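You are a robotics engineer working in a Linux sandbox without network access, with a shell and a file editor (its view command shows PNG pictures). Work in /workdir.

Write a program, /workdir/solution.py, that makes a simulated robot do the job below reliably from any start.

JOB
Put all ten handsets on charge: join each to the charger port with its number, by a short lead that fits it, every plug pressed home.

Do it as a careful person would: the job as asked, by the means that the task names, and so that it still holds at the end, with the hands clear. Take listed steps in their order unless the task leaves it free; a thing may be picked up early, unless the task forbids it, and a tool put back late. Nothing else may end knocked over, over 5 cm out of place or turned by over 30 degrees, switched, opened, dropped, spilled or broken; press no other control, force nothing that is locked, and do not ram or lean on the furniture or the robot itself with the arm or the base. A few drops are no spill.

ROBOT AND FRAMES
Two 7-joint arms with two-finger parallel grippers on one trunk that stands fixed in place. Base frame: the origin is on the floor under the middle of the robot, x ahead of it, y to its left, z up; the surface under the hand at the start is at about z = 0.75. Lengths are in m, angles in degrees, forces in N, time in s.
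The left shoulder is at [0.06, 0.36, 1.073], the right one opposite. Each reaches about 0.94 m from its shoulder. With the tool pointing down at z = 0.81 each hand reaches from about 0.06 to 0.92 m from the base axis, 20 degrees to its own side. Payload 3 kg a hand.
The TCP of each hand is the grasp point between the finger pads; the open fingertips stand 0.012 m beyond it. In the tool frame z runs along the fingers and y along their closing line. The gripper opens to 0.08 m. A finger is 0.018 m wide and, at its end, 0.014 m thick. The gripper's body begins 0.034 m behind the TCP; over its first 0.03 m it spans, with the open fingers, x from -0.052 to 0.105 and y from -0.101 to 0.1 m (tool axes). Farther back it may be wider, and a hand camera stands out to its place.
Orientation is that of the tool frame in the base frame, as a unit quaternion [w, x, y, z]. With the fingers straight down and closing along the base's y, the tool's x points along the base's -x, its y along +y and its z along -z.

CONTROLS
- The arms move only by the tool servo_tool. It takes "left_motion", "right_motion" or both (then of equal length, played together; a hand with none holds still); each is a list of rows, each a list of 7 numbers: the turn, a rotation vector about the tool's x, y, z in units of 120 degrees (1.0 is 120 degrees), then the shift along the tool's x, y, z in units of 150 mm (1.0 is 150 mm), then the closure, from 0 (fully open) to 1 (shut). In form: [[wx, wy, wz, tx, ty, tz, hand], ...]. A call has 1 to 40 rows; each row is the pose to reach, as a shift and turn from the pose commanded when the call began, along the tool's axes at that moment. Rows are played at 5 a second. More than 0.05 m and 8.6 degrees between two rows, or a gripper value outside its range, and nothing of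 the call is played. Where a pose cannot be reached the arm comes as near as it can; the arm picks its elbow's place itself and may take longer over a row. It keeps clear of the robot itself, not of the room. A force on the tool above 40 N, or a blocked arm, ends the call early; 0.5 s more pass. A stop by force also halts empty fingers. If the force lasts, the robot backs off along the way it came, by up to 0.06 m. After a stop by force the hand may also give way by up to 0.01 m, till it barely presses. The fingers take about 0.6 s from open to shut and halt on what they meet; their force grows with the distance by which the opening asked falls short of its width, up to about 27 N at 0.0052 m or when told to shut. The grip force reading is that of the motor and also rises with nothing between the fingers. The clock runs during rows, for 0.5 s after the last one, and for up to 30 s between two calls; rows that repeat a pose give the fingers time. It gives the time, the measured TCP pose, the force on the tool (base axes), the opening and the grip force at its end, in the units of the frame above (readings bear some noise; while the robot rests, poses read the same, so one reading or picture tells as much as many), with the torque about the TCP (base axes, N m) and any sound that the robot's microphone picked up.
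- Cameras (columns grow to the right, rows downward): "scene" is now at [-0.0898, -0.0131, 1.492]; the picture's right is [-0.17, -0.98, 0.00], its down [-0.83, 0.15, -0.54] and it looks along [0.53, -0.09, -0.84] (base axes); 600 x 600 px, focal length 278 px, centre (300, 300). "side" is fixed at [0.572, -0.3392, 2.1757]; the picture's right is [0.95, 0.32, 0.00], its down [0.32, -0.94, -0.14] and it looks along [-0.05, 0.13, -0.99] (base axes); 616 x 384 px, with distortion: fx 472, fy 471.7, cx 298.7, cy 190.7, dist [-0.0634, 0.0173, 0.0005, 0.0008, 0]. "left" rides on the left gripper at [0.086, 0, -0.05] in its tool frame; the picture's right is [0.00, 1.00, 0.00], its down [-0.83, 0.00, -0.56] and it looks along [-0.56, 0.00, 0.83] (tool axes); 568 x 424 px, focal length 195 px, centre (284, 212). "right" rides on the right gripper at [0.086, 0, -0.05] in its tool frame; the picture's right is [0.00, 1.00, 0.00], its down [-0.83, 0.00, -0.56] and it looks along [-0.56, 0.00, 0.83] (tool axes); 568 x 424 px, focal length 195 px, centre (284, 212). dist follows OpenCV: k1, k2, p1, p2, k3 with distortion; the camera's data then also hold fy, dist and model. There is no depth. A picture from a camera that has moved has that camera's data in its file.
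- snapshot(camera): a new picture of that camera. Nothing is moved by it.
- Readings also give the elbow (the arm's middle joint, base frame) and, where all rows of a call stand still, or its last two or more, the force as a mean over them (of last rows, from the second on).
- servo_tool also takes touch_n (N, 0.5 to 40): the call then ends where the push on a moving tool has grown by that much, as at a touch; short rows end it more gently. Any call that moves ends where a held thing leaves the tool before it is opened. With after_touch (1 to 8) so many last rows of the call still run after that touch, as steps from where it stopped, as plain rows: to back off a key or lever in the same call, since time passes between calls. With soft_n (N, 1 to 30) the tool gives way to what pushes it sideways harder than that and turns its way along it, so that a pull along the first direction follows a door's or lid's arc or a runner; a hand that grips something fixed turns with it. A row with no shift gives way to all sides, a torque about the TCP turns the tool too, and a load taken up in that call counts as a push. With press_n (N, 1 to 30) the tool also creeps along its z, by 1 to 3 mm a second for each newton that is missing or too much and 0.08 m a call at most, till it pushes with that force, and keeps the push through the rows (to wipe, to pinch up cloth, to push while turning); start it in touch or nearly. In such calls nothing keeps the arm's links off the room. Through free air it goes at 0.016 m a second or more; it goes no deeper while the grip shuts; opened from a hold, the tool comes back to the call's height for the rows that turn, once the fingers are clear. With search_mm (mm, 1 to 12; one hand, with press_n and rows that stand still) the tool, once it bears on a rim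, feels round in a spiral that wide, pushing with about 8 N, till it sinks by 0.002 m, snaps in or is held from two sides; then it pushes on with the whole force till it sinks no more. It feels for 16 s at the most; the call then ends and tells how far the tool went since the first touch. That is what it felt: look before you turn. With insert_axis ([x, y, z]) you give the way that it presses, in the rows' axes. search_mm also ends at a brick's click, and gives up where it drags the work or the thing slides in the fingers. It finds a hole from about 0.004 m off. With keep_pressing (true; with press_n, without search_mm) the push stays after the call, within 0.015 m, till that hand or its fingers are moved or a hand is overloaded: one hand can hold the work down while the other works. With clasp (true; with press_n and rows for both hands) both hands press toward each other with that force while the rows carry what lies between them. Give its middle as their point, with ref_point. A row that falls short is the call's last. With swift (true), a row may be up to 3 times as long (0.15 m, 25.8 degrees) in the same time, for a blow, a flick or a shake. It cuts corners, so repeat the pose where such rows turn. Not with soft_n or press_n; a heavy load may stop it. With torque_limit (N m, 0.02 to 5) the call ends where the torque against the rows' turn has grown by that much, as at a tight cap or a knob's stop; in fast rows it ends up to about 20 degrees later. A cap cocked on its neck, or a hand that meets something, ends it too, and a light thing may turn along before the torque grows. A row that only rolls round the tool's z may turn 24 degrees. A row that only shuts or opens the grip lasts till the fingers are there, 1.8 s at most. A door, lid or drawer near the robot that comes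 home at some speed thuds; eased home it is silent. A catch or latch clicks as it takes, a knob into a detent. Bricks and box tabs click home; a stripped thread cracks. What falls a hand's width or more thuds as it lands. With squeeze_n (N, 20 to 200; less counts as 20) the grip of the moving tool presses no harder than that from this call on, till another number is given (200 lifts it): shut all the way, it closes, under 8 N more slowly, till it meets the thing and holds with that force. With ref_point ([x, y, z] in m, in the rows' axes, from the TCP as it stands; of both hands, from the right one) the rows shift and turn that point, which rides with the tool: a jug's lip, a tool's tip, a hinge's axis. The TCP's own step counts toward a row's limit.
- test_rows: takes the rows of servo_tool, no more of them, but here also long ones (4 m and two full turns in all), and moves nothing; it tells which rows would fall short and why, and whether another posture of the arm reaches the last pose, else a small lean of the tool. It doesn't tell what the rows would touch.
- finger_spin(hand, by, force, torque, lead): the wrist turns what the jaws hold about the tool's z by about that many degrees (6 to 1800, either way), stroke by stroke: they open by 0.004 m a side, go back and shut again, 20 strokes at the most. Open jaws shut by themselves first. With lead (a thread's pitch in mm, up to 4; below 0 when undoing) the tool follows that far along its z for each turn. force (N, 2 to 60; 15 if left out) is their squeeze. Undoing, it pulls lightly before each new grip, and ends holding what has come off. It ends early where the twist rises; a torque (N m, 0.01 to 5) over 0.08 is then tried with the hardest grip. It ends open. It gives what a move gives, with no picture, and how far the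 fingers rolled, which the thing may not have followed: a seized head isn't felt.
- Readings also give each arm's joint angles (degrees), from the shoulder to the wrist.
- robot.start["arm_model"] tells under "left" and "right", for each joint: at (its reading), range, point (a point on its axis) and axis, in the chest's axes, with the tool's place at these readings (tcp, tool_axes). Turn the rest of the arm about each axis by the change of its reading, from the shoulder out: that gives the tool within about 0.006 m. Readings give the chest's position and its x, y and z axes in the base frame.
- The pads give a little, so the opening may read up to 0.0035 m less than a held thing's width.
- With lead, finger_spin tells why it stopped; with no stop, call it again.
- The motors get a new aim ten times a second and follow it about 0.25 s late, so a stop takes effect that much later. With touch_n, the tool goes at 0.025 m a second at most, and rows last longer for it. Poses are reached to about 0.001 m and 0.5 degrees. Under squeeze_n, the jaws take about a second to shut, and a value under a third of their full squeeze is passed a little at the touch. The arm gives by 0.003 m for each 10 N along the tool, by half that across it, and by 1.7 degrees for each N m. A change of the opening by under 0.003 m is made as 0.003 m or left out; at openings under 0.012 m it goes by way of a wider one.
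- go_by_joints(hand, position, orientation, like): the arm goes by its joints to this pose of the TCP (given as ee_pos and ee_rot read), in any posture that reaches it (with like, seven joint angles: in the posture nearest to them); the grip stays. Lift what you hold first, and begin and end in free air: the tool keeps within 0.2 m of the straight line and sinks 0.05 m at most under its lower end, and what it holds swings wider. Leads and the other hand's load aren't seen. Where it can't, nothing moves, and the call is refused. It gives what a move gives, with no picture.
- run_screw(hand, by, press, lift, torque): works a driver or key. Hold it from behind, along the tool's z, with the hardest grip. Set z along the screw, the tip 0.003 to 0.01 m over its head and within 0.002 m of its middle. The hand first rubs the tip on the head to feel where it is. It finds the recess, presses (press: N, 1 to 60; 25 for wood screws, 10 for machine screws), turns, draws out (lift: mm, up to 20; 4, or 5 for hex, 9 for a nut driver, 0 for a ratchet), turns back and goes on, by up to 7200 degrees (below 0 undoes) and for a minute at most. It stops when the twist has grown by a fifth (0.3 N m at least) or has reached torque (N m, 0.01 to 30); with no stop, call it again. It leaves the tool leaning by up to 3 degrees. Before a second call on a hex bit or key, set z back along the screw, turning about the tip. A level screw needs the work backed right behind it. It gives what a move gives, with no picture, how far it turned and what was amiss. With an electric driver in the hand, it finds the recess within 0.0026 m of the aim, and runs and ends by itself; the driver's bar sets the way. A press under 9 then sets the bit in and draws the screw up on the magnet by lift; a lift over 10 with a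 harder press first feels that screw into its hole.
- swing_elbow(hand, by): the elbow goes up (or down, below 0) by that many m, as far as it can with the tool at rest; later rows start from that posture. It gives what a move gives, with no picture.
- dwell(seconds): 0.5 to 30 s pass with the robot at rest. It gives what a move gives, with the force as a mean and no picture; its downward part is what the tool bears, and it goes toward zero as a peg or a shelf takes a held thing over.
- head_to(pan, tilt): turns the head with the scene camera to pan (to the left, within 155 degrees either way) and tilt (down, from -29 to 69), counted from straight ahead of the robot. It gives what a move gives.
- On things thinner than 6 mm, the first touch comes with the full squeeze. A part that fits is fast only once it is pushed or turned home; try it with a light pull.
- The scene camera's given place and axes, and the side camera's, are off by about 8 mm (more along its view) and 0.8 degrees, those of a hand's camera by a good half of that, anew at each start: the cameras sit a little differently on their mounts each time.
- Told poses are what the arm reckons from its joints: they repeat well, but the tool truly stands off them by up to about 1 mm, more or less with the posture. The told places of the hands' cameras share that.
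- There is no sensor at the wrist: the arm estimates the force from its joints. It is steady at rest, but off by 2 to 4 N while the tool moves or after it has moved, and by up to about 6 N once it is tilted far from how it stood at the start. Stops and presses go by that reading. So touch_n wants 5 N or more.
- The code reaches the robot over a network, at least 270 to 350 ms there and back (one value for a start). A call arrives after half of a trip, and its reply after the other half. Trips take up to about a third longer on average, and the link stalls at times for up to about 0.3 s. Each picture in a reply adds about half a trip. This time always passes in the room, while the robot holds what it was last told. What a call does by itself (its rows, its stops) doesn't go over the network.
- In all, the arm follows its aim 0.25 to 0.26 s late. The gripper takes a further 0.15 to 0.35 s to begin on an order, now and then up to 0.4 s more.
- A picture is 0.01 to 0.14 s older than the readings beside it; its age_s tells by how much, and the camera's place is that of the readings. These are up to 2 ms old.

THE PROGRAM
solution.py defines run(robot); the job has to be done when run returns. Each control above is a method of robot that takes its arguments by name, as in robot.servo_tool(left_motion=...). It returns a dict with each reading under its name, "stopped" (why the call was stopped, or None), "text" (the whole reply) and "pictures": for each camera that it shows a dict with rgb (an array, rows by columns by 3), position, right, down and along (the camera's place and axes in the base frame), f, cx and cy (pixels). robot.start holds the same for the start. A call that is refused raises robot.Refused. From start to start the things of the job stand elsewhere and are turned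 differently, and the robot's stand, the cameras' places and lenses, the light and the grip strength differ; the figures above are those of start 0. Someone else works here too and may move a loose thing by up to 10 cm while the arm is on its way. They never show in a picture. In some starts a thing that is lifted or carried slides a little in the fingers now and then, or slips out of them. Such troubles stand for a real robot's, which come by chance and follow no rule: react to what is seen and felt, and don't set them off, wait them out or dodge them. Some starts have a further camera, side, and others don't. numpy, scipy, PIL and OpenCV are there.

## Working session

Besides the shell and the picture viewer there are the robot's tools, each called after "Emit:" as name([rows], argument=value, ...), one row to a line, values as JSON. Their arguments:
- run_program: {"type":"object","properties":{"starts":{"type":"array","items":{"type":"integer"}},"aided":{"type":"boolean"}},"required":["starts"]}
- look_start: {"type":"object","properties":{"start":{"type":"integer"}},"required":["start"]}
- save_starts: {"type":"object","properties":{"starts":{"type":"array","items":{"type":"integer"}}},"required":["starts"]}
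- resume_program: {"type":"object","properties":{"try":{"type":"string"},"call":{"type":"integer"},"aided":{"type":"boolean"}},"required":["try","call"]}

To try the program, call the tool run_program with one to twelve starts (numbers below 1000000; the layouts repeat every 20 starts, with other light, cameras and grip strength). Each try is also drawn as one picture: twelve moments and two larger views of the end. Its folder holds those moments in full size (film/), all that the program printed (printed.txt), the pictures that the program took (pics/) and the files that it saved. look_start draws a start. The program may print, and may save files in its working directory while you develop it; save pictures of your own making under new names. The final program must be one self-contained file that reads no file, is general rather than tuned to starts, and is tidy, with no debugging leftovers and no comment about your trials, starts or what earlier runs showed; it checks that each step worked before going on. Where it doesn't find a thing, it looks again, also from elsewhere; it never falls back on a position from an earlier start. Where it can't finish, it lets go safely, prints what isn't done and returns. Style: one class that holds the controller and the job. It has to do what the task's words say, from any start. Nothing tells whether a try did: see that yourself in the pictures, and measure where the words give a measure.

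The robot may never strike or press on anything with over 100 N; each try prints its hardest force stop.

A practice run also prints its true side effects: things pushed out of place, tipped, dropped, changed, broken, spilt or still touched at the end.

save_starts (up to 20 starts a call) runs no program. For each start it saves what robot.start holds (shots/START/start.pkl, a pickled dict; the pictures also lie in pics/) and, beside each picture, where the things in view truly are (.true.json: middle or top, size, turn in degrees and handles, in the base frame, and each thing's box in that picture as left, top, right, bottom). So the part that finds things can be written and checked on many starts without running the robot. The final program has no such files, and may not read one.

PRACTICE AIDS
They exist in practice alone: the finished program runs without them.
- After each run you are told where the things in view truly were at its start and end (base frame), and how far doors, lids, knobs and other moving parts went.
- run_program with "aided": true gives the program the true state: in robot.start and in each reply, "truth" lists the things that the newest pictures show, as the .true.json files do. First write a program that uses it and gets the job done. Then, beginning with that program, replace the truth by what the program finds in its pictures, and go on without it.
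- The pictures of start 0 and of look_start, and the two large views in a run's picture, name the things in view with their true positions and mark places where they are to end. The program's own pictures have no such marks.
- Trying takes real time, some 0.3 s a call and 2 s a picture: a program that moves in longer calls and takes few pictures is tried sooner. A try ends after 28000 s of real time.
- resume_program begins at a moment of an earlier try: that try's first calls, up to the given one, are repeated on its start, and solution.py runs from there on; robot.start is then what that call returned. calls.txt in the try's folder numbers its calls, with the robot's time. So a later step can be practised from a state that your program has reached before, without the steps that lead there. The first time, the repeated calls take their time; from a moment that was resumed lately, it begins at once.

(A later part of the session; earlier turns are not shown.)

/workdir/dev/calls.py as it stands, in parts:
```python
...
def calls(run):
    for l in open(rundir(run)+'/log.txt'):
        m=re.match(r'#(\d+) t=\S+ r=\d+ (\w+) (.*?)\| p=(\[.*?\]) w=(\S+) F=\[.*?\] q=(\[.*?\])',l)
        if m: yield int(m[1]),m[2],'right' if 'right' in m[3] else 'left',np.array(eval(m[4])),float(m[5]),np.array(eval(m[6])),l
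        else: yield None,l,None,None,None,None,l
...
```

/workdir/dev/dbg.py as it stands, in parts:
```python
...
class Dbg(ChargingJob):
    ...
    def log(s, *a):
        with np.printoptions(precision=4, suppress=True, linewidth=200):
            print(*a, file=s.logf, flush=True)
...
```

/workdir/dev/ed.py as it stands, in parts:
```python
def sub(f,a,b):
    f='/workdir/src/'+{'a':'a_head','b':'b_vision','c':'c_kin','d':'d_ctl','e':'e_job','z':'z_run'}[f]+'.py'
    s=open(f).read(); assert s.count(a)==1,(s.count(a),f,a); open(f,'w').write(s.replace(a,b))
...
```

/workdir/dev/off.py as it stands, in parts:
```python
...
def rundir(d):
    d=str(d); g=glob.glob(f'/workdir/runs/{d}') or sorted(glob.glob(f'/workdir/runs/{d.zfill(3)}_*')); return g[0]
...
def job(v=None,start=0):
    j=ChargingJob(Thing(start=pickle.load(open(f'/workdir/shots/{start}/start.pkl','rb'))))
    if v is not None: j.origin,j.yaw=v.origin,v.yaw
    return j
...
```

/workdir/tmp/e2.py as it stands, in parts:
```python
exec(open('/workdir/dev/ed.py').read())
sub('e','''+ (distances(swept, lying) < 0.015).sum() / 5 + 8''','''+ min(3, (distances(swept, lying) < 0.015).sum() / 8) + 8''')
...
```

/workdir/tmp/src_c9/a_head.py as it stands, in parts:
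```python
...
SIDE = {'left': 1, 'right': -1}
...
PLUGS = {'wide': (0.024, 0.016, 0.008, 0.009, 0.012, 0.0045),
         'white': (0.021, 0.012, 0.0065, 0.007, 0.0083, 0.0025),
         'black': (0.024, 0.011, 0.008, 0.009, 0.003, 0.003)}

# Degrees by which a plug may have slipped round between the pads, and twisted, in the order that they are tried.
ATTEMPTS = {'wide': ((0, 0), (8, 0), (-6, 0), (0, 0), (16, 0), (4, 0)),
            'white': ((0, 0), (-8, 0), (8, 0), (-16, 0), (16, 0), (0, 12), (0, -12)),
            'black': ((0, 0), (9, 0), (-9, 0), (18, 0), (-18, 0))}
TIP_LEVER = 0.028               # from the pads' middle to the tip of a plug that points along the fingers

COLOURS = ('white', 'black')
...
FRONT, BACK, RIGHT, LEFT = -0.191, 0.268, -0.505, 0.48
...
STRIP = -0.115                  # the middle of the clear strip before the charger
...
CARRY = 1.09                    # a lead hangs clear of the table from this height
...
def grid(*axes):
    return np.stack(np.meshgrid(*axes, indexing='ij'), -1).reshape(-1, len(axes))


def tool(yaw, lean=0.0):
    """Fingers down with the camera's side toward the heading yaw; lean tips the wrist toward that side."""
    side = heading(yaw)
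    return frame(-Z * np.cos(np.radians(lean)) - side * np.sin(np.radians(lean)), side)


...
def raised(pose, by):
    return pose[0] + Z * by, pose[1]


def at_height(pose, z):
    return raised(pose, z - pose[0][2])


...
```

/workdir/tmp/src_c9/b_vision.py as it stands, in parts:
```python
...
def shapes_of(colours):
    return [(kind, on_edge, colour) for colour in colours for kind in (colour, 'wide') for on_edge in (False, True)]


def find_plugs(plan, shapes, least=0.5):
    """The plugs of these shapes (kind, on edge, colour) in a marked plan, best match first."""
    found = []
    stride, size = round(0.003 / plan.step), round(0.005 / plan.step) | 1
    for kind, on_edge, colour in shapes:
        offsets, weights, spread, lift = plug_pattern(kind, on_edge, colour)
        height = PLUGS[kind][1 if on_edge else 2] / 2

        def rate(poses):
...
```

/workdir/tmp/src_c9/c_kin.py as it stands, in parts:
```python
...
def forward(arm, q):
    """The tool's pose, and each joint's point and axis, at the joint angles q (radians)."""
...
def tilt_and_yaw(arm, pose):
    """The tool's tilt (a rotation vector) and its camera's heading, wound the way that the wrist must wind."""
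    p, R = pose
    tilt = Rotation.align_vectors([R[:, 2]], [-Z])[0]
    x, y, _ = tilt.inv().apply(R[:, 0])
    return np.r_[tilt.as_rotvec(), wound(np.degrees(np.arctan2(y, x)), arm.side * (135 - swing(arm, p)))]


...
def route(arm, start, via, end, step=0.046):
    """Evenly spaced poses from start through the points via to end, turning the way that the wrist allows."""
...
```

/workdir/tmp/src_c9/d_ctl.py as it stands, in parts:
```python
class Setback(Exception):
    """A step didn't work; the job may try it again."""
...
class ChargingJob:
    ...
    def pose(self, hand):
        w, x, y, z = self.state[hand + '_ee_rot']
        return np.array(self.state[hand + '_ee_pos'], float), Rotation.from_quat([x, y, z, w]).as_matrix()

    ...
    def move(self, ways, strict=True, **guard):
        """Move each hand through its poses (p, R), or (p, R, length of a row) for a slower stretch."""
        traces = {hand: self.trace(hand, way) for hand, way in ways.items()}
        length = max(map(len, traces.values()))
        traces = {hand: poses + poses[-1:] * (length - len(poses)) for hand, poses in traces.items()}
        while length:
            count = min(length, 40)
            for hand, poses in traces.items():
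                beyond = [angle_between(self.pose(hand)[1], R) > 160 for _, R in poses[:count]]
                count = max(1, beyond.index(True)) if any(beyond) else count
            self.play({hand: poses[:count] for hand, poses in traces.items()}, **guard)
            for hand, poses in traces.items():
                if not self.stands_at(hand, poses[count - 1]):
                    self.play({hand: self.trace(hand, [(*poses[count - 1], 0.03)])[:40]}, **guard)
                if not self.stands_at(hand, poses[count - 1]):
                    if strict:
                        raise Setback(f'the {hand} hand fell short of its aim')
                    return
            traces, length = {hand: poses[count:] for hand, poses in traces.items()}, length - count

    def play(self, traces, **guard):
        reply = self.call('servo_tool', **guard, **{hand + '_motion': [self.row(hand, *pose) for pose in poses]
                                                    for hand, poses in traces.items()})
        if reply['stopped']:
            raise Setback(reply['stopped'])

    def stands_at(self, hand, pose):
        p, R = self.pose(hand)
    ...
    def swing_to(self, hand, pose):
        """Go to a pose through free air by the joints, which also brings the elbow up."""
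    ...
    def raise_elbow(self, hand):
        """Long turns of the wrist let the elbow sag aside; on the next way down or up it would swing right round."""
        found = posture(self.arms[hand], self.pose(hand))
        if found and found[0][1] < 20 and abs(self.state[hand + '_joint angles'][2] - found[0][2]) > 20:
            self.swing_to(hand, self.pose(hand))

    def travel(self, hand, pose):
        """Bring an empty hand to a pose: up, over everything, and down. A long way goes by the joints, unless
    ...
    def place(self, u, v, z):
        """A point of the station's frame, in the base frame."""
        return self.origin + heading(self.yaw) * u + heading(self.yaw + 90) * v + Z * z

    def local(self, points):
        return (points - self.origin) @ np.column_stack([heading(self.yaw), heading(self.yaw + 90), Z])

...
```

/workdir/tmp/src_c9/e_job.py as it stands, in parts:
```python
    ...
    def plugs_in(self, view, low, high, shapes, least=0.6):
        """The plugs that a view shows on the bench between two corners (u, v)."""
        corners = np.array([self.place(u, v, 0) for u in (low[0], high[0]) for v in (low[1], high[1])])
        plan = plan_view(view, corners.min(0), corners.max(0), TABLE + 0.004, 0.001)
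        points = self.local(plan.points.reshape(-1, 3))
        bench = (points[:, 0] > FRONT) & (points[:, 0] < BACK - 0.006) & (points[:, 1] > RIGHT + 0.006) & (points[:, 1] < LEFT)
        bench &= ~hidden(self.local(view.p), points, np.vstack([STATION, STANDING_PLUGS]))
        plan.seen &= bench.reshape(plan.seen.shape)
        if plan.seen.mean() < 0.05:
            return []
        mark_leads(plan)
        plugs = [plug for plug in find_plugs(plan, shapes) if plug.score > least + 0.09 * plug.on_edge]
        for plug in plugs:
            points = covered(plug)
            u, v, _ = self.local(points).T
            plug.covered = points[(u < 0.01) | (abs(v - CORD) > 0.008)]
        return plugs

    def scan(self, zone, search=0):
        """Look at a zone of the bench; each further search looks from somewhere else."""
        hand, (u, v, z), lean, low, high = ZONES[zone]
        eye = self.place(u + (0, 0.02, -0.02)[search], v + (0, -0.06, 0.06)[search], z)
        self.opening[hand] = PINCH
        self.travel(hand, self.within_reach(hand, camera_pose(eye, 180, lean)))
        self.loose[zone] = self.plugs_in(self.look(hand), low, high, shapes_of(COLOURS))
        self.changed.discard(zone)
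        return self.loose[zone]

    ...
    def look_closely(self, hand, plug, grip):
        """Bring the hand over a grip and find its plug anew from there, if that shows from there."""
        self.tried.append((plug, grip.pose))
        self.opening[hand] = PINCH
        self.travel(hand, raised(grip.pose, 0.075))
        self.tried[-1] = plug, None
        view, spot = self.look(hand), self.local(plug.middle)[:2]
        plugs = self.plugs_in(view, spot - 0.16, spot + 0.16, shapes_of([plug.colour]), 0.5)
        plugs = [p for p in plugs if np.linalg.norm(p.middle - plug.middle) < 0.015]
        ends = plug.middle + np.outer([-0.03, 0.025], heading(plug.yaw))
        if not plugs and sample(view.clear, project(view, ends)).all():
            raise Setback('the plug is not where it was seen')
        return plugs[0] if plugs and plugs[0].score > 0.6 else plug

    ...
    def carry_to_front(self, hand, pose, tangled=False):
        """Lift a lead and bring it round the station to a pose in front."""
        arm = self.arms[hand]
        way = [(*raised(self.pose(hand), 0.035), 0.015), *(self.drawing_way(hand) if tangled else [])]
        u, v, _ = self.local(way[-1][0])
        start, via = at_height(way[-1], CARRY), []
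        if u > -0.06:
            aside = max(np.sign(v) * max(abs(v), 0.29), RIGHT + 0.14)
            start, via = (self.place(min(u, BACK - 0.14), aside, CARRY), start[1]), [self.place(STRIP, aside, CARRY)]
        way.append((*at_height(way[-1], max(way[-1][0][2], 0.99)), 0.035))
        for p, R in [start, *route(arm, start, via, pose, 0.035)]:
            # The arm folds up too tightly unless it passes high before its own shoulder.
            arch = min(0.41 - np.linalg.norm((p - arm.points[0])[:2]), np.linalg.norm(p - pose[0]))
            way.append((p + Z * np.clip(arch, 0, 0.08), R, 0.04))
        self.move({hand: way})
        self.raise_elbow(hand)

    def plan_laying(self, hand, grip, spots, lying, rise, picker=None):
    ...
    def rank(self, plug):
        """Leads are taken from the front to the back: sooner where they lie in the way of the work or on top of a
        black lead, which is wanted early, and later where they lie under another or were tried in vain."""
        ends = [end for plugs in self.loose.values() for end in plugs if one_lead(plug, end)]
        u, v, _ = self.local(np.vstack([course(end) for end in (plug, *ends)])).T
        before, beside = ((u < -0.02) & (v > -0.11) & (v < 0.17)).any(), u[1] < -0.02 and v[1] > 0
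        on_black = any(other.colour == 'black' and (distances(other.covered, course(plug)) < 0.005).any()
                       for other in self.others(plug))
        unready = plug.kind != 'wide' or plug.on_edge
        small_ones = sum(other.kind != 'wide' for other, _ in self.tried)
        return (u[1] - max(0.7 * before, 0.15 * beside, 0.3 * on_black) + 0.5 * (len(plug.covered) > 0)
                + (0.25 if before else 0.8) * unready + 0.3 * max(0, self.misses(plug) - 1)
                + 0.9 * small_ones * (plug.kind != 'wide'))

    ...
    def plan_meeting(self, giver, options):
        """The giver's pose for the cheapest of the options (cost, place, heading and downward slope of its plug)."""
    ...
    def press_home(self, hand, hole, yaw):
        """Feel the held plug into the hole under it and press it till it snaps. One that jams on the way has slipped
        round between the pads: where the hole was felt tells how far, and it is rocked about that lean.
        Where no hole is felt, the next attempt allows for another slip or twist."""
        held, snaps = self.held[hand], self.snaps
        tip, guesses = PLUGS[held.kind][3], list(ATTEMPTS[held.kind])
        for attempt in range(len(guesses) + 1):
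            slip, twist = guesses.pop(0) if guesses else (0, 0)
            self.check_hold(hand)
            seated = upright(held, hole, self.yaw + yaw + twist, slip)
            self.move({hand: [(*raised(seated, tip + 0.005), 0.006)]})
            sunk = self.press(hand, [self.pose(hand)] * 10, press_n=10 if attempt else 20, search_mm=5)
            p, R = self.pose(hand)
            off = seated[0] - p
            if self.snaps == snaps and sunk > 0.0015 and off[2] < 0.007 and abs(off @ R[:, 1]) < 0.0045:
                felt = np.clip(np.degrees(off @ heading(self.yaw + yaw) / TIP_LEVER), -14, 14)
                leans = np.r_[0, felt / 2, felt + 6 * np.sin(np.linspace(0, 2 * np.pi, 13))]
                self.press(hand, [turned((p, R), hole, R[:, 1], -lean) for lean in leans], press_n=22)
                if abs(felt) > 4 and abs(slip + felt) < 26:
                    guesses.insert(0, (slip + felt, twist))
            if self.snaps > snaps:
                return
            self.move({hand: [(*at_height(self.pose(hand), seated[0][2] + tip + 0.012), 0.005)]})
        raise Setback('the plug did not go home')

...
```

View /workdir/tmp/m.png

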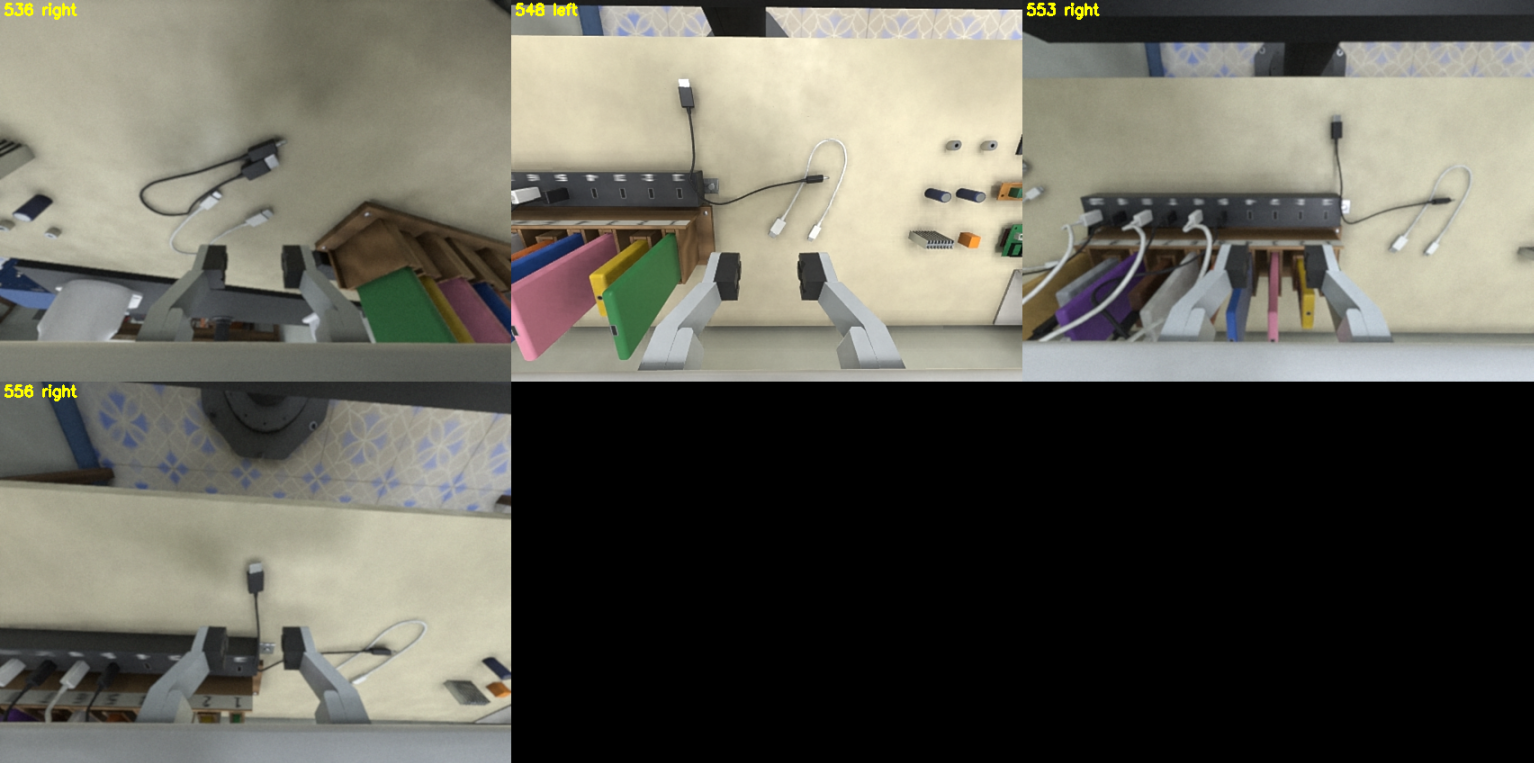

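```bash
cd /workdir && cat > tmp/e3.py <<'E'
exec(open('/workdir/dev/ed.py').read())
import re
s=open('/workdir/src/a_head.py').read()
a=s.index('# Degrees by which a plug may'); b=s.index('TIP_LEVER')
s=s[:a]+"SLIPS = (0, 8, -8)               # degrees by which a plug may have slipped round between the pads\n".replace('(0, 8, -8)               #','(0, 8, -8)              #')+s[b:]
open('/workdir/src/a_head.py','w').write(s)
sub('e','''        Where no hole is felt, the next attempt allows for another slip or twist."""''','''        Where no hole is felt, the next attempt allows for another slip."""''')
sub('e','''        tip, guesses = PLUGS[held.kind][3], list(ATTEMPTS[held.kind])
        for attempt in range(len(guesses) + 1):
            slip, twist = guesses.pop(0) if guesses else (0, 0)
''','''        tip, guesses = PLUGS[held.kind][3], list(SLIPS)
        for attempt in range(len(SLIPS)):
            slip = guesses.pop(0)
''')
sub('e','self.yaw + yaw + twist, slip)','self.yaw + yaw, slip)')
sub('e','''                if abs(felt) > 4 and abs(slip + felt) < 26:
                    guesses.insert(0, (slip + felt, twist))''','''                if abs(felt) > 4:
                    guesses.insert(0, slip + felt)''')
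# thresholds
sub('b','def find_plugs(plan, shapes, least=0.5):','def find_plugs(plan, shapes, least):')
sub('e','find_plugs(plan, shapes) if plug.score','find_plugs(plan, shapes, min(least, 0.5)) if plug.score')
sub('e','''        """Look at a zone of the bench; each further search looks from somewhere else."""''','''        """Look at a zone of the bench; each further search looks from somewhere else, and takes poorer matches."""''')
sub('e','low, high, shapes_of(COLOURS))\n','low, high, shapes_of(COLOURS), 0.6 - 0.07 * search)\n')
sub('e','shapes_of([plug.colour]), 0.5)','shapes_of([plug.colour]), min(0.5, plug.score - 0.1))')
sub('e','''                + 0.9 * small_ones * (plug.kind != 'wide'))''','''                + 0.9 * small_ones * (plug.kind != 'wide') + 3 * max(0, 0.65 - plug.score))''')
sub('d','''        """Move each hand through its poses (p, R), or (p, R, length of a row) for a slower stretch."""''','''        """Move each hand through its poses (p, R), or (p, R, length of a row) for a slower stretch.
        Unless strict, it will do if the arm comes as near as it can."""''')
sub('d','''        if reply['stopped']:
            raise Setback(reply['stopped'])

    def stands_at''','''        if reply['stopped'] and 'blocked' not in reply['stopped']:
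            raise Setback(reply['stopped'])
        return not reply['stopped']

    def stands_at''')
sub('d','''            self.play({hand: poses[:count] for hand, poses in traces.items()}, **guard)
            for hand, poses in traces.items():
                if not self.stands_at(hand, poses[count - 1]):
''','''            free = self.play({hand: poses[:count] for hand, poses in traces.items()}, **guard)
            for hand, poses in traces.items():
                if free and not self.stands_at(hand, poses[count - 1]):
''')
sub('e','''        for p, R in [start, *route(arm, start, via, pose, 0.035)]:
            # The arm folds up too tightly unless it passes high before its own shoulder.
            arch = min(0.41 - np.linalg.norm((p - arm.points[0])[:2]), np.linalg.norm(p - pose[0]))
            way.append((p + Z * np.clip(arch, 0, 0.08), R, 0.04))
        self.move({hand: way})
        self.raise_elbow(hand)
''','''
        def arched(near):       # the arm folds up too tightly unless it passes high before its own shoulder
            arch = min(0.41 - np.linalg.norm((near[0] - arm.points[0])[:2]), np.linalg.norm(near[0] - pose[0]))
            return raised(near, np.clip(arch, 0, 0.08))

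        way.append((*arched(start), 0.04))
        turned_first = start[0], tool(tilt_and_yaw(arm, pose)[3])
        turn, rest = np.diff([tilt_and_yaw(arm, near)[3] for near in (start, turned_first, pose)])
        if SIDE[hand] * start[0][1] > 0.25 and abs(turn) > 60 and abs(rest) < 1:
            self.move({hand: way})      # a long turn before the shoulder would swing the elbow out to the wall
            way, start = [], turned_first
            self.swing_to(hand, arched(start))
        self.move({hand: way + [(*arched(near), 0.04) for near in route(arm, start, via, pose, 0.035)]})
        self.raise_elbow(hand)
''')
E
python3 tmp/e3.py && grep -n "SLIPS" src/*.py && cat > dev/k1.py <<'E'
STATE = None
def run(robot):
    j = Dbg(robot)
    import base64, zlib
    vars(j).update(pickle.loads(zlib.decompress(base64.b64decode(STATE))))
    arm = j.arms['right']
    def old(pose, chunk):
        p0 = j.pose('right'); u, v, _ = j.local(p0[0])
        aside = max(np.sign(v) * max(abs(v), 0.29), RIGHT + 0.14)
        start, via = (j.place(min(u, BACK - 0.14), aside, CARRY), p0[1]), [j.place(STRIP, aside, CARRY)]
        way = [(*at_height(p0, 0.99), 0.035)]
        for p, R in [start, *route(arm, start, via, pose, 0.035)]:
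            arch = min(0.41 - np.linalg.norm((p - arm.points[0])[:2]), np.linalg.norm(p - pose[0]))
            way.append((p + Z * np.clip(arch, 0, 0.08), R, 0.04))
        if not chunk: return j.move({'right': way})
        for i in range(0, len(way), 2):
            j.move({'right': way[i:i + 2]}); j.log('   elbow', j.state['right_elbow'])
    j.held['right'] = Thing(kind='wide', face=np.array([-0.002, 0, 0.009]), along=X, width=0.0152); side = -1
    options = [(abs(u + 0.1) / 0.03 + abs(y) / 0.05, j.place(u, 0, CARRY - 0.03) * [1, 0, 1] + Y * side * y, side * 90, 45) for u, y in grid([-0.125, -0.1, -0.075], [0.06, 0.03, 0, -0.03])]
    meet = j.plan_meeting('right', options)
    for mode, xy, yaw in (('old', (0.5012, -0.4935), 39), ('chunk', (0.5012, -0.4935), 39), ('new', (0.5012, -0.4935), 39), ('new', (0.5365, -0.4814), 60), ('new', (0.34, -0.48), 80)):
        j.log('==', mode)
        try:
            j.travel('right', (np.r_[xy, 0.82], tool(yaw)))
            j.carry_to_front('right', meet) if mode == 'new' else old(meet, mode == 'chunk')
        except Setback as e: j.log('SETBACK', e)
        j.log(j.state['text'][:300] if mode == 'old' else '')
E
dev/mk.sh dev/k1.py runs/027_start17/s0026.pkl
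```

```text
src/a_head.py:33:SLIPS = (0, 8, -8)              # degrees by which a plug may have slipped round between the pads
src/e_job.py:410:        tip, guesses = PLUGS[held.kind][3], list(SLIPS)
src/e_job.py:411:        for attempt in range(len(SLIPS)):
```

Emit:
run_program(starts=[17], aided=true)

```text
start 17: the program ran to its end; ended at 128 s after 46 calls; force stops 0; side effects: none; picture: runs/028_start17/film.png
truly, at the start (base frame, m): short white lead middle [0.656, 0.244, 0.752]; wide white plug middle [0.611, 0.167, 0.754], turned -104.0 degrees; narrow white plug middle [0.664, 0.152, 0.753], turned 101.0 degrees; short black lead middle [0.363, -0.414, 0.752]; wide black plug middle [0.316, -0.336, 0.754], turned 104.0 degrees; round-pin black plug middle [0.356, -0.324, 0.754], turned -81.0 degrees; short white lead middle [0.49, 0.205, 0.752]; wide white plug middle [0.504, 0.105, 0.754], turned -39.0 degrees; narrow white plug middle [0.546, 0.148, 0.753], turned 61.0 degrees; short white lead middle [0.288, 0.079, 0.752]; wide white plug middle [0.283, -0.01, 0.754], turned -80.0 degrees; narrow white plug middle [0.324, -0.002, 0.753], turned 103.0 degrees; short black lead middle [0.606, -0.445, 0.752]; wide black plug middle [0.611, -0.355, 0.754], turned 69.0 degrees; round-pin black plug middle [0.651, -0.366, 0.754], turned -120.0 degrees; short white lead middle [0.564, -0.546, 0.752]
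truly, at the end (base frame, m): short white lead middle [0.656, 0.244, 0.752]; wide white plug middle [0.611, 0.167, 0.754], turned -104.0 degrees; narrow white plug middle [0.664, 0.152, 0.753], turned 101.0 degrees; short black lead middle [0.363, -0.414, 0.752]; wide black plug middle [0.316, -0.336, 0.754], turned 104.0 degrees; round-pin black plug middle [0.356, -0.324, 0.754], turned -81.0 degrees; short white lead middle [0.49, 0.205, 0.752]; wide white plug middle [0.504, 0.105, 0.754], turned -39.0 degrees; narrow white plug middle [0.546, 0.148, 0.753], turned 61.0 degrees; short white lead middle [0.288, 0.079, 0.752]; wide white plug middle [0.283, -0.01, 0.754], turned -80.0 degrees; narrow white plug middle [0.324, -0.002, 0.753], turned 103.0 degrees; short black lead middle [0.606, -0.445, 0.752]; wide black plug middle [0.611, -0.355, 0.754], turned 69.0 degrees; round-pin black plug middle [0.651, -0.366, 0.754], turned -120.0 degrees; short white lead middle [0.564, -0.546, 0.752]
```

```bash
cd /workdir && cut -c1-220 runs/028_start17/log.txt
```

```text
== old
#1 t=1.1 r=0 servo left_=1 | p=[0.4746, 0.0997, 1.0599] w=0.0799 F=[2.4, -0.2, -0.5] q=[27, -9, 5, 131, 1, 58, 32] 
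#2 t=4.2 r=2 go_by hand=left | p=[0.3601, 0.4003, 1.4] w=0.0799 F=[1.0, 0.5, -0.5] q=[-5, -34, -2, 101, -1, 113, -56] 
#3 t=8.2 r=4 go_by hand=right | p=[0.5006, -0.4939, 1.0606] w=0.0799 F=[-0.3, -1.6, 1.0] q=[-40, -15, 22, 136, 7, 58, 119] 
#4 t=9.2 r=5 go_by hand=right | p=[0.5007, -0.4937, 1.0606] w=0.0799 F=[-0.4, -1.6, 1.0] q=[-40, -15, 22, 136, 7, 58, 119] 
#5 t=11.8 r=6 servo right=6 | p=[0.5012, -0.4935, 0.8197] w=0.0799 F=[-0.6, -0.7, 2.0] q=[-138, -27, 127, 141, 47, 30, 91] 
#6 t=18.9 r=9 servo right=30 | p=[0.339, -0.2373, 1.1557] w=0.0799 F=[1.5, -1.7, -0.3] q=[-19, -55, 17, 152, 44, 89, -32] 
#7 t=21.8 r=11 servo right=10 | p=[0.3564, -0.0374, 1.0651] w=0.0799 F=[1.1, -0.3, -0.8] q=[3, -33, 33, 154, 77, 54, -103] 
t: 21.8
left_ee_pos: [0.3601, 0.3997, 1.3999]
left_ee_rot: [0.001, 0.421, 0.907, 0.0]
left_force: [2.1, -1.6, 0.1]
left_wrist_torque: [0.21, 0.33, 0.02]
left_gripper_width: 0.0799
left_finger_force: 0.0
left_joint angles: [-4.8, -33.8, -1.5, 100.9, -0.8, 112.8, -56.2]
left_elbow: [-0.0471, 0.353, 1.
== chunk
#8 t=28.1 r=14 go_by hand=right | p=[0.5018, -0.4932, 1.06] w=0.0799 F=[-0.4, -0.8, 0.7] q=[-41, -15, 23, 136, 7, 59, 119] 
#9 t=29.2 r=15 go_by hand=right | p=[0.5017, -0.493, 1.06] w=0.0799 F=[-0.4, -0.8, 0.6] q=[-41, -15, 23, 136, 7, 59, 119] 
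#10 t=31.9 r=16 servo right=6 | p=[0.5006, -0.4942, 0.8198] w=0.0799 F=[-0.4, -0.6, 0.1] q=[-139, -26, 128, 141, 45, 30, 92] 
#11 t=34.4 r=17 servo right=8 | p=[0.4996, -0.4937, 1.0901] w=0.0799 F=[-0.1, -2.6, 0.8] q=[-83, -33, 58, 132, 29, 70, 100] 
   elbow [0.113, -0.2183, 1.3622]
#12 t=35.6 r=18 servo right=2 | p=[0.4594, -0.4934, 1.0896] w=0.0799 F=[-0.2, 0.2, 0.1] q=[-75, -35, 48, 137, 30, 72, 83] 
   elbow [0.0849, -0.212, 1.363]
#13 t=36.9 r=19 servo right=2 | p=[0.4179, -0.4941, 1.1184] w=0.0799 F=[-0.4, -1.5, 0.9] q=[-70, -39, 39, 139, 28, 79, 65] 
   elbow [0.0571, -0.2011, 1.3579]
#14 t=38.2 r=20 servo right=2 | p=[0.3761, -0.494, 1.156] w=0.0799 F=[0.3, -1.4, 0.7] q=[-65, -43, 28, 139, 25, 87, 50] 
   elbow [0.0271, -0.197, 1.3539]
#15 t=39.5 r=20 servo right=2 | p=[0.3345, -0.494, 1.1707] w=0.0799 F=[0.6, -1.0, 2.1] q=[-61, -46, 20, 141, 22, 93, 33] 
   elbow [0.0009, -0.1939, 1.348]
#16 t=40.7 r=21 servo right=2 | p=[0.3191, -0.471, 1.1685] w=0.0799 F=[-0.8, -1.4, -1.1] q=[-55, -49, 16, 143, 22, 95, 21] 
   elbow [-0.0272, -0.196, 1.3421]
#17 t=42.0 r=22 servo right=2 | p=[0.3221, -0.4292, 1.1664] w=0.0799 F=[0.0, -1.3, 1.3] q=[-49, -51, 15, 145, 25, 96, 12] 
   elbow [-0.0519, -0.1969, 1.332]
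#18 t=43.2 r=23 servo right=2 | p=[0.3258, -0.3888, 1.1646] w=0.0799 F=[1.5, -2.2, -0.3] q=[-42, -53, 14, 147, 28, 97, 2] 
   elbow [-0.0769, -0.2101, 1.329]
#19 t=44.5 r=23 servo right=2 | p=[0.3298, -0.347, 1.1623] w=0.0799 F=[1.6, -1.4, -0.2] q=[-36, -55, 15, 149, 32, 96, -7] 
   elbow [-0.0981, -0.2179, 1.321]
#20 t=45.8 r=24 servo right=2 | p=[0.3326, -0.3054, 1.1594] w=0.0799 F=[0.1, -1.1, 1.1] q=[-29, -55, 15, 150, 36, 94, -16] 
   elbow [-0.116, -0.2368, 1.3191]
#21 t=47.0 r=25 servo right=2 | p=[0.3372, -0.2654, 1.158] w=0.0799 F=[0.4, -0.7, 1.0] q=[-24, -55, 16, 151, 41, 92, -26] 
   elbow [-0.1281, -0.2518, 1.3181]
#22 t=48.3 r=26 servo right=2 | p=[0.341, -0.2227, 1.1554] w=0.0799 F=[0.5, -0.7, 0.5] q=[-17, -54, 17, 152, 46, 88, -35] 
   elbow [-0.1338, -0.273, 1.3211]
#23 t=49.6 r=27 servo right=2 | p=[0.3442, -0.1823, 1.1474] w=0.0799 F=[0.8, -1.5, -0.9] q=[-12, -53, 20, 154, 52, 82, -48] 
   elbow [-0.136, -0.2879, 1.325]
#24 t=50.9 r=28 servo right=2 | p=[0.3474, -0.1412, 1.1188] w=0.0799 F=[2.3, -0.9, -0.3] q=[-7, -49, 24, 156, 58, 74, -61] 
   elbow [-0.125, -0.3051, 1.3362]
#25 t=52.2 r=29 servo right=2 | p=[0.3526, -0.099, 1.0875] w=0.0799 F=[0.9, -1.1, 0.0] q=[-3, -44, 29, 157, 67, 65, -79] 
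   elbow [-0.1051, -0.313, 1.351]
#26 t=53.5 r=30 servo right=2 | p=[0.3545, -0.0586, 1.0659] w=0.0799 F=[0.7, -1.2, 0.0] q=[1, -37, 33, 156, 74, 57, -96] 
   elbow [-0.0749, -0.3182, 1.3679]
#27 t=54.5 r=30 servo right=1 | p=[0.3568, -0.0379, 1.0652] w=0.0799 F=[1.2, 0.0, -0.7] q=[2, -34, 34, 154, 77, 54, -104] 
   elbow [-0.0599, -0.3189, 1.374]

== new
#28 t=60.8 r=34 go_by hand=right | p=[0.5014, -0.4937, 1.0601] w=0.0799 F=[-0.5, -1.2, 0.5] q=[-41, -15, 23, 136, 7, 59, 118] 
#29 t=61.9 r=34 go_by hand=right | p=[0.5013, -0.4936, 1.0601] w=0.0799 F=[-0.4, -1.3, 0.5] q=[-41, -15, 23, 136, 7, 59, 118] 
#30 t=64.5 r=36 servo right=6 | p=[0.5007, -0.4935, 0.8198] w=0.0799 F=[-0.6, -1.2, 1.9] q=[-138, -27, 128, 141, 46, 30, 91] 
#31 t=67.5 r=37 servo right=10 | p=[0.5013, -0.4928, 1.0904] w=0.0799 F=[-0.5, -1.6, 1.0] q=[-84, -33, 59, 131, 30, 70, 100] 
#32 t=73.3 r=40 go_by hand=right | p=[0.501, -0.4934, 1.0902] w=0.0799 F=[-0.5, -0.5, -0.6] q=[-14, -16, -3, 133, -1, 63, -106] 
#33 t=79.0 r=43 servo right=24 | p=[0.3564, -0.0378, 1.0627] w=0.0799 F=[0.8, -0.2, 0.4] q=[13, -30, 25, 155, 73, 48, -102] 
#34 t=81.2 r=45 go_by hand=right | p=[0.3566, -0.0375, 1.063] w=0.0799 F=[0.8, -0.3, -0.2] q=[51, -28, -9, 157, 58, 33, -94] 

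== new
#35 t=86.9 r=47 go_by hand=right | p=[0.5364, -0.4814, 1.06] w=0.0799 F=[0.4, -0.6, 1.5] q=[-11, -9, -3, 130, -1, 59, 106] 
#36 t=89.0 r=48 servo right=6 | p=[0.5377, -0.4814, 0.8207] w=0.0799 F=[-0.3, 0.2, 1.5] q=[-11, 18, -3, 138, 2, 23, 104] 
#37 t=91.8 r=50 servo right=10 | p=[0.5376, -0.4821, 1.0892] w=0.0799 F=[0.6, -1.5, -0.5] q=[-10, -10, -4, 128, -1, 63, 106] 
#38 t=97.8 r=52 go_by hand=right | p=[0.5375, -0.4814, 1.0895] w=0.0799 F=[0.2, -1.4, 0.8] q=[-8, -10, -6, 127, -1, 63, -103] 
#39 t=103.7 r=55 servo right=25 | p=[0.3559, -0.0381, 1.0648] w=0.0799 F=[1.3, 0.1, 1.1] q=[13, -31, 26, 155, 73, 49, -102] 
#40 t=105.8 r=57 go_by hand=right | p=[0.3561, -0.0381, 1.0646] w=0.0799 F=[2.0, -0.9, 0.9] q=[51, -29, -9, 157, 58, 33, -94] 

== new
#41 t=111.0 r=59 go_by hand=right | p=[0.3401, -0.4801, 1.0601] w=0.0799 F=[-0.2, -0.6, 0.2] q=[-20, -45, -3, 160, -3, 65, 79] 
#42 t=113.2 r=60 servo right=6 | p=[0.3404, -0.4803, 0.8203] w=0.0799 F=[-1.0, -0.3, 0.4] q=[-19, -2, -4, 172, 0, 10, 77] 
#43 t=116.4 r=62 servo right=12 | p=[0.3398, -0.4789, 1.1695] w=0.0799 F=[0.1, -0.9, 0.4] q=[-20, -47, -2, 145, -2, 82, 79] 
#44 t=121.9 r=64 go_by hand=right | p=[0.3402, -0.4802, 1.1699] w=0.0799 F=[-0.8, -0.6, 0.7] q=[-18, -47, -3, 145, -2, 82, -111] 
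#45 t=126.0 r=67 servo right=16 | p=[0.3583, -0.0385, 1.0641] w=0.0799 F=[0.8, -0.5, 0.5] q=[13, -30, 26, 155, 74, 48, -102] 
#46 t=128.1 r=68 go_by hand=right | p=[0.3585, -0.0383, 1.0638] w=0.0799 F=[0.5, 0.3, -0.4] q=[52, -28, -10, 157, 59, 32, -94] 
```

```bash
cd /workdir && cat > tmp/q.py <<'E'
exec(open('/workdir/dev/calls.py').read().split("if __name__")[0])
for run in sorted(glob.glob('/workdir/runs/02[2-7]_*')):
    run=os.path.basename(run)
    try: v=Thing(**pickle.load(open(sorted(glob.glob(rundir(run)+'/v0*.pkl'))[-1],'rb')))
    except Exception: continue
    j=job(v,int(run.split('start')[1])); tag=''; el=[]
    for n,c,h,p,w,q,l in calls(run):
        if n is None:
            if c.startswith('>'): tag=c.split()[1]
        elif h=='right':
            _,_,pts,ax=forward(j.arms['right'],np.radians(q))
            d=j.local(pts[3])[1]-RIGHT
            if d<0.115: el.append('#%d %s %s %.3f x%.2f ax%s q%s'%(n,tag,c,d,pts[3][0],np.round(ax[3],1),q[:4]))
    print(run,np.round(j.origin[:2],2),len(el),*el[:7],sep='\n   ' if el else ' ')
E
python3 tmp/q.py | grep -v "^   \[" 
```

```text
022_start1
   1
   #203 look_closely servo 0.114 x-0.07 ax[-0.5  0.8  0.4] q[ 45 -57 -26 168]
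022_start13 [ 0.53 -0.2 ] 0
022_start2 [ 0.48 -0.1 ] 0
022_start4 [ 0.43 -0.15] 0
026_start10 [ 0.43 -0.15] 0
026_start13 [ 0.53 -0.2 ] 0
026_start6 [ 0.43 -0.15] 0
026_start7 [ 0.43 -0.15] 0
027_start11 [ 0.43 -0.2 ] 0
027_start13 [ 0.53 -0.2 ] 0
027_start17
   2
   #381 look_closely servo 0.105 x-0.06 ax[-0.5  0.8  0.4] q[ 49 -57 -26 157]
   #830 look_closely servo 0.108 x-0.09 ax[-0.4  0.8  0.4] q[ 42 -61 -28 156]
027_start6 [ 0.43 -0.15] 0
```

```bash
cd /workdir && cat > tmp/q.py <<'E'
exec(open('/workdir/dev/calls.py').read().split("if __name__")[0])
for run in sorted(glob.glob('/workdir/runs/01[89]_*')+glob.glob('/workdir/runs/02[2-7]_*')):
    run=os.path.basename(run)
    try: v=Thing(**pickle.load(open(sorted(glob.glob(rundir(run)+'/v0*.pkl'))[-1],'rb')))
    except Exception: continue
    j=job(v,int(run.split('start')[1])); st=[]; el=[]
    for n,c,h,p,w,q,l in calls(run):
        if n is None:
            if c.startswith('>'): k=len(c.split()[0]); st=st[:k-1]+[c.split()[1]]
            elif c.startswith('<') and 'VERD' not in c: st=st[:len(c.split()[0])-1]
        elif h=='right':
            _,_,pts,ax=forward(j.arms['right'],np.radians(q))
            d=j.local(pts[3])[1]-RIGHT
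            if d<0.16: el.append((d,'#%d %s %s %.3f x%.2f ax%s q%s p%s'%(n,st[-1] if st else '',c,d,pts[3][0],np.round(ax[3],1),q[:4],np.round(p,2))))
    print(run,np.round(j.origin[:2],2),len(el),*[e[1] for e in sorted(el)[:4]],sep=' | ')
for s in range(20):
    T=json.load(open(glob.glob(f'/workdir/shots/{s}/pics/*scene*.true.json')[0])); 
E
python3 tmp/q.py 2>&1 | cut -c1-420; python3 - <<'E'
exec(open('/workdir/dev/off.py').read())
D=pickle.load(open('/workdir/tmp/first_scans.pkl','rb'))
print(sorted((int(r.split('start')[1]),*np.round(d[0][:2],2).tolist()) for r,d in D.items()))
E
```

```text
018_start0 | [ 0.48 -0.1 ] | 0
018_start2 | [ 0.48 -0.1 ] | 0
018_start3 | [ 0.43 -0.15] | 0
018_start7 | [ 0.43 -0.15] | 0
019_start1 | [ 0.43 -0.15] | 0
019_start12 | [ 0.53 -0.15] | 5 | #816 recover servo 0.085 x0.18 ax[-0.5  0.5  0.8] q[-78  53 110 150] p[ 0.42 -0.05  1.08] | #814 hand_over servo 0.090 x0.19 ax[-0.4  0.5  0.7] q[-77  52 109 150] p[ 0.43 -0.04  1.08] | #815 recover servo 0.090 x0.19 ax[-0.4  0.5  0.7] q[-77  52 109 150] p[ 0.43 -0.04  1.08] | #808 take_lead servo 0.119 x0.22 ax[-0.5  0.5  0.7] q[-67  50 103 147] p[ 0.43 -0.01  1.07]
019_start3 | [ 0.43 -0.15] | 13 | #587 take_lead servo 0.071 x0.19 ax[-0.7  0.2  0.7] q[-75  61 126 151] p[ 0.32 -0.08  1.08] | #609 set_down servo 0.077 x0.14 ax[-0.7  0.4  0.6] q[-85  55 132 151] p[ 0.33 -0.07  1.11] | #607 set_down servo 0.078 x0.15 ax[-0.7  0.4  0.6] q[-84  55 131 152] p[ 0.33 -0.07  1.1 ] | #527 take_lead servo 0.079 x0.19 ax[-0.5  0.4  0.8] q[-76  56 111 157] p[ 0.35 -0.02  1.07]
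019_start5 | [ 0.43 -0.15] | 0
022_start1 | [ 0.43 -0.15] | 5 | #203 take_lead servo 0.114 x-0.07 ax[-0.5  0.8  0.4] q[ 45 -57 -26 168] p[ 0.33 -0.19  1.07] | #228 hand_over servo 0.141 x-0.03 ax[-0.6  0.8  0.3] q[ 52 -47 -20 155] p[ 0.36 -0.1   1.17] | #69 hand_over servo 0.150 x-0.03 ax[-0.6  0.8  0.2] q[ 50 -46 -18 154] p[ 0.36 -0.1   1.17] | #347 hand_over servo 0.155 x-0.03 ax[-0.7  0.7  0.1] q[ 51 -46 -12 155] p[ 0.33 -0.07  1.17]
022_start13 | [ 0.53 -0.2 ] | 0
022_start2 | [ 0.48 -0.1 ] | 5 | #68 hand_over servo 0.116 x-0.01 ax[-0.6  0.8  0.2] q[ 50 -41 -20 151] p[ 0.38 -0.1   1.17] | #199 hand_over servo 0.137 x-0.03 ax[-0.5  0.8  0.2] q[ 43 -40 -14 150] p[ 0.38 -0.1   1.17] | #795 hand_over servo 0.145 x-0.01 ax[-0.6  0.8  0.1] q[ 48 -36 -14 148] p[ 0.38 -0.07  1.17] | #377 hand_over servo 0.150 x-0.01 ax[-0.6  0.8  0.1] q[ 46 -36 -12 148] p[ 0.38 -0.07  1.17]
022_start4 | [ 0.43 -0.15] | 4 | #279 hand_over servo 0.149 x-0.03 ax[-0.7  0.7  0.2] q[ 53 -46 -14 155] p[ 0.33 -0.07  1.17] | #208 hand_over servo 0.152 x-0.03 ax[-0.6  0.8  0.2] q[ 50 -45 -19 153] p[ 0.36 -0.1   1.17] | #68 hand_over servo 0.155 x-0.03 ax[-0.7  0.7  0.1] q[ 51 -46 -12 156] p[ 0.33 -0.07  1.17] | #420 hand_over servo 0.158 x-0.03 ax[-0.6  0.8  0.2] q[ 48 -45 -17 154] p[ 0.36 -0.1   1.17]
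026_start10 | [ 0.43 -0.15] | 9 | #113 hand_over servo 0.144 x-0.02 ax[-0.6  0.8  0.2] q[ 52 -46 -20 154] p[ 0.36 -0.1   1.17] | #598 hand_over servo 0.144 x-0.02 ax[-0.6  0.8  0.2] q[ 52 -46 -20 154] p[ 0.36 -0.1   1.17] | #225 hand_over servo 0.149 x-0.03 ax[-0.6  0.8  0.2] q[ 50 -46 -18 154] p[ 0.36 -0.1   1.17] | #482 hand_over servo 0.149 x-0.03 ax[-0.6  0.8  0.2] q[ 50 -46 -18 154] p[ 0.36 -0.1   1.17]
026_start13 | [ 0.53 -0.2 ] | 0
026_start6 | [ 0.43 -0.15] | 8 | #641 look_closely servo 0.134 x-0.09 ax[0.1 0.8 0.6] q[ 31 -52 -49 148] p[ 0.35 -0.52  1.06] | #555 look_closely servo 0.135 x-0.10 ax[0.  0.8 0.6] q[ 30 -54 -47 150] p[ 0.34 -0.51  1.06] | #587 look_closely servo 0.135 x-0.10 ax[0.  0.8 0.6] q[ 30 -54 -47 150] p[ 0.34 -0.5   1.06] | #363 hand_over servo 0.148 x-0.03 ax[-0.6  0.8  0.2] q[ 51 -46 -18 154] p[ 0.36 -0.1   1.17]
026_start7 | [ 0.43 -0.15] | 2 | #221 hand_over servo 0.147 x-0.03 ax[-0.6  0.8  0.2] q[ 51 -46 -19 154] p[ 0.36 -0.1   1.17] | #169 hand_over servo 0.150 x-0.03 ax[-0.6  0.8  0.2] q[ 50 -46 -18 154] p[ 0.36 -0.1   1.17]
027_start11 | [ 0.43 -0.2 ] | 0
027_start13 | [ 0.53 -0.2 ] | 0
027_start17 | [ 0.43 -0.15] | 5 | #381 plug_in_wide servo 0.105 x-0.06 ax[-0.5  0.8  0.4] q[ 49 -57 -26 157] p[ 0.34 -0.19  1.15] | #830 plug_in_wide servo 0.108 x-0.09 ax[-0.4  0.8  0.4] q[ 42 -61 -28 156] p[ 0.34 -0.25  1.16] | #52 plug_in_wide servo 0.151 x0.06 ax[-0.7  0.7  0.3] q[ 72 -38 -33 162] p[ 0.35 -0.06  1.07] | #53 plug_in_wide servo 0.158 x0.09 ax[-0.7  0.6  0.4] q[ 80 -36 -39 160] p[ 0.36 -0.04  1.06]
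027_start6 | [ 0.43 -0.15] | 5 | #599 hand_over servo 0.139 x-0.02 ax[-0.6  0.8  0.3] q[ 53 -47 -20 154] p[ 0.36 -0.1   1.17] | #201 hand_over servo 0.148 x-0.03 ax[-0.6  0.8  0.2] q[ 51 -46 -18 154] p[ 0.36 -0.1   1.17] | #414 hand_over servo 0.149 x-0.03 ax[-0.6  0.8  0.2] q[ 50 -46 -18 154] p[ 0.36 -0.1   1.17] | #76 hand_over servo 0.155 x-0.03 ax[-0.6  0.8  0.2] q[ 49 -45 -18 154] p[ 0.36 -0.1   1.17]
[(0, 0.48, -0.1), (1, 0.43, -0.15), (2, 0.48, -0.1), (3, 0.43, -0.15), (4, 0.43, -0.15), (5, 0.43, -0.15), (6, 0.43, -0.15), (7, 0.43, -0.15), (8, 0.53, -0.15), (10, 0.43, -0.15), (11, 0.43, -0.2), (12, 0.53, -0.15), (13, 0.53, -0.2), (14, 0.43, -0.15), (15, 0.43, -0.15), (16, 0.43, -0.15), (17, 0.43, -0.15), (18, 0.43, -0.2)]
```

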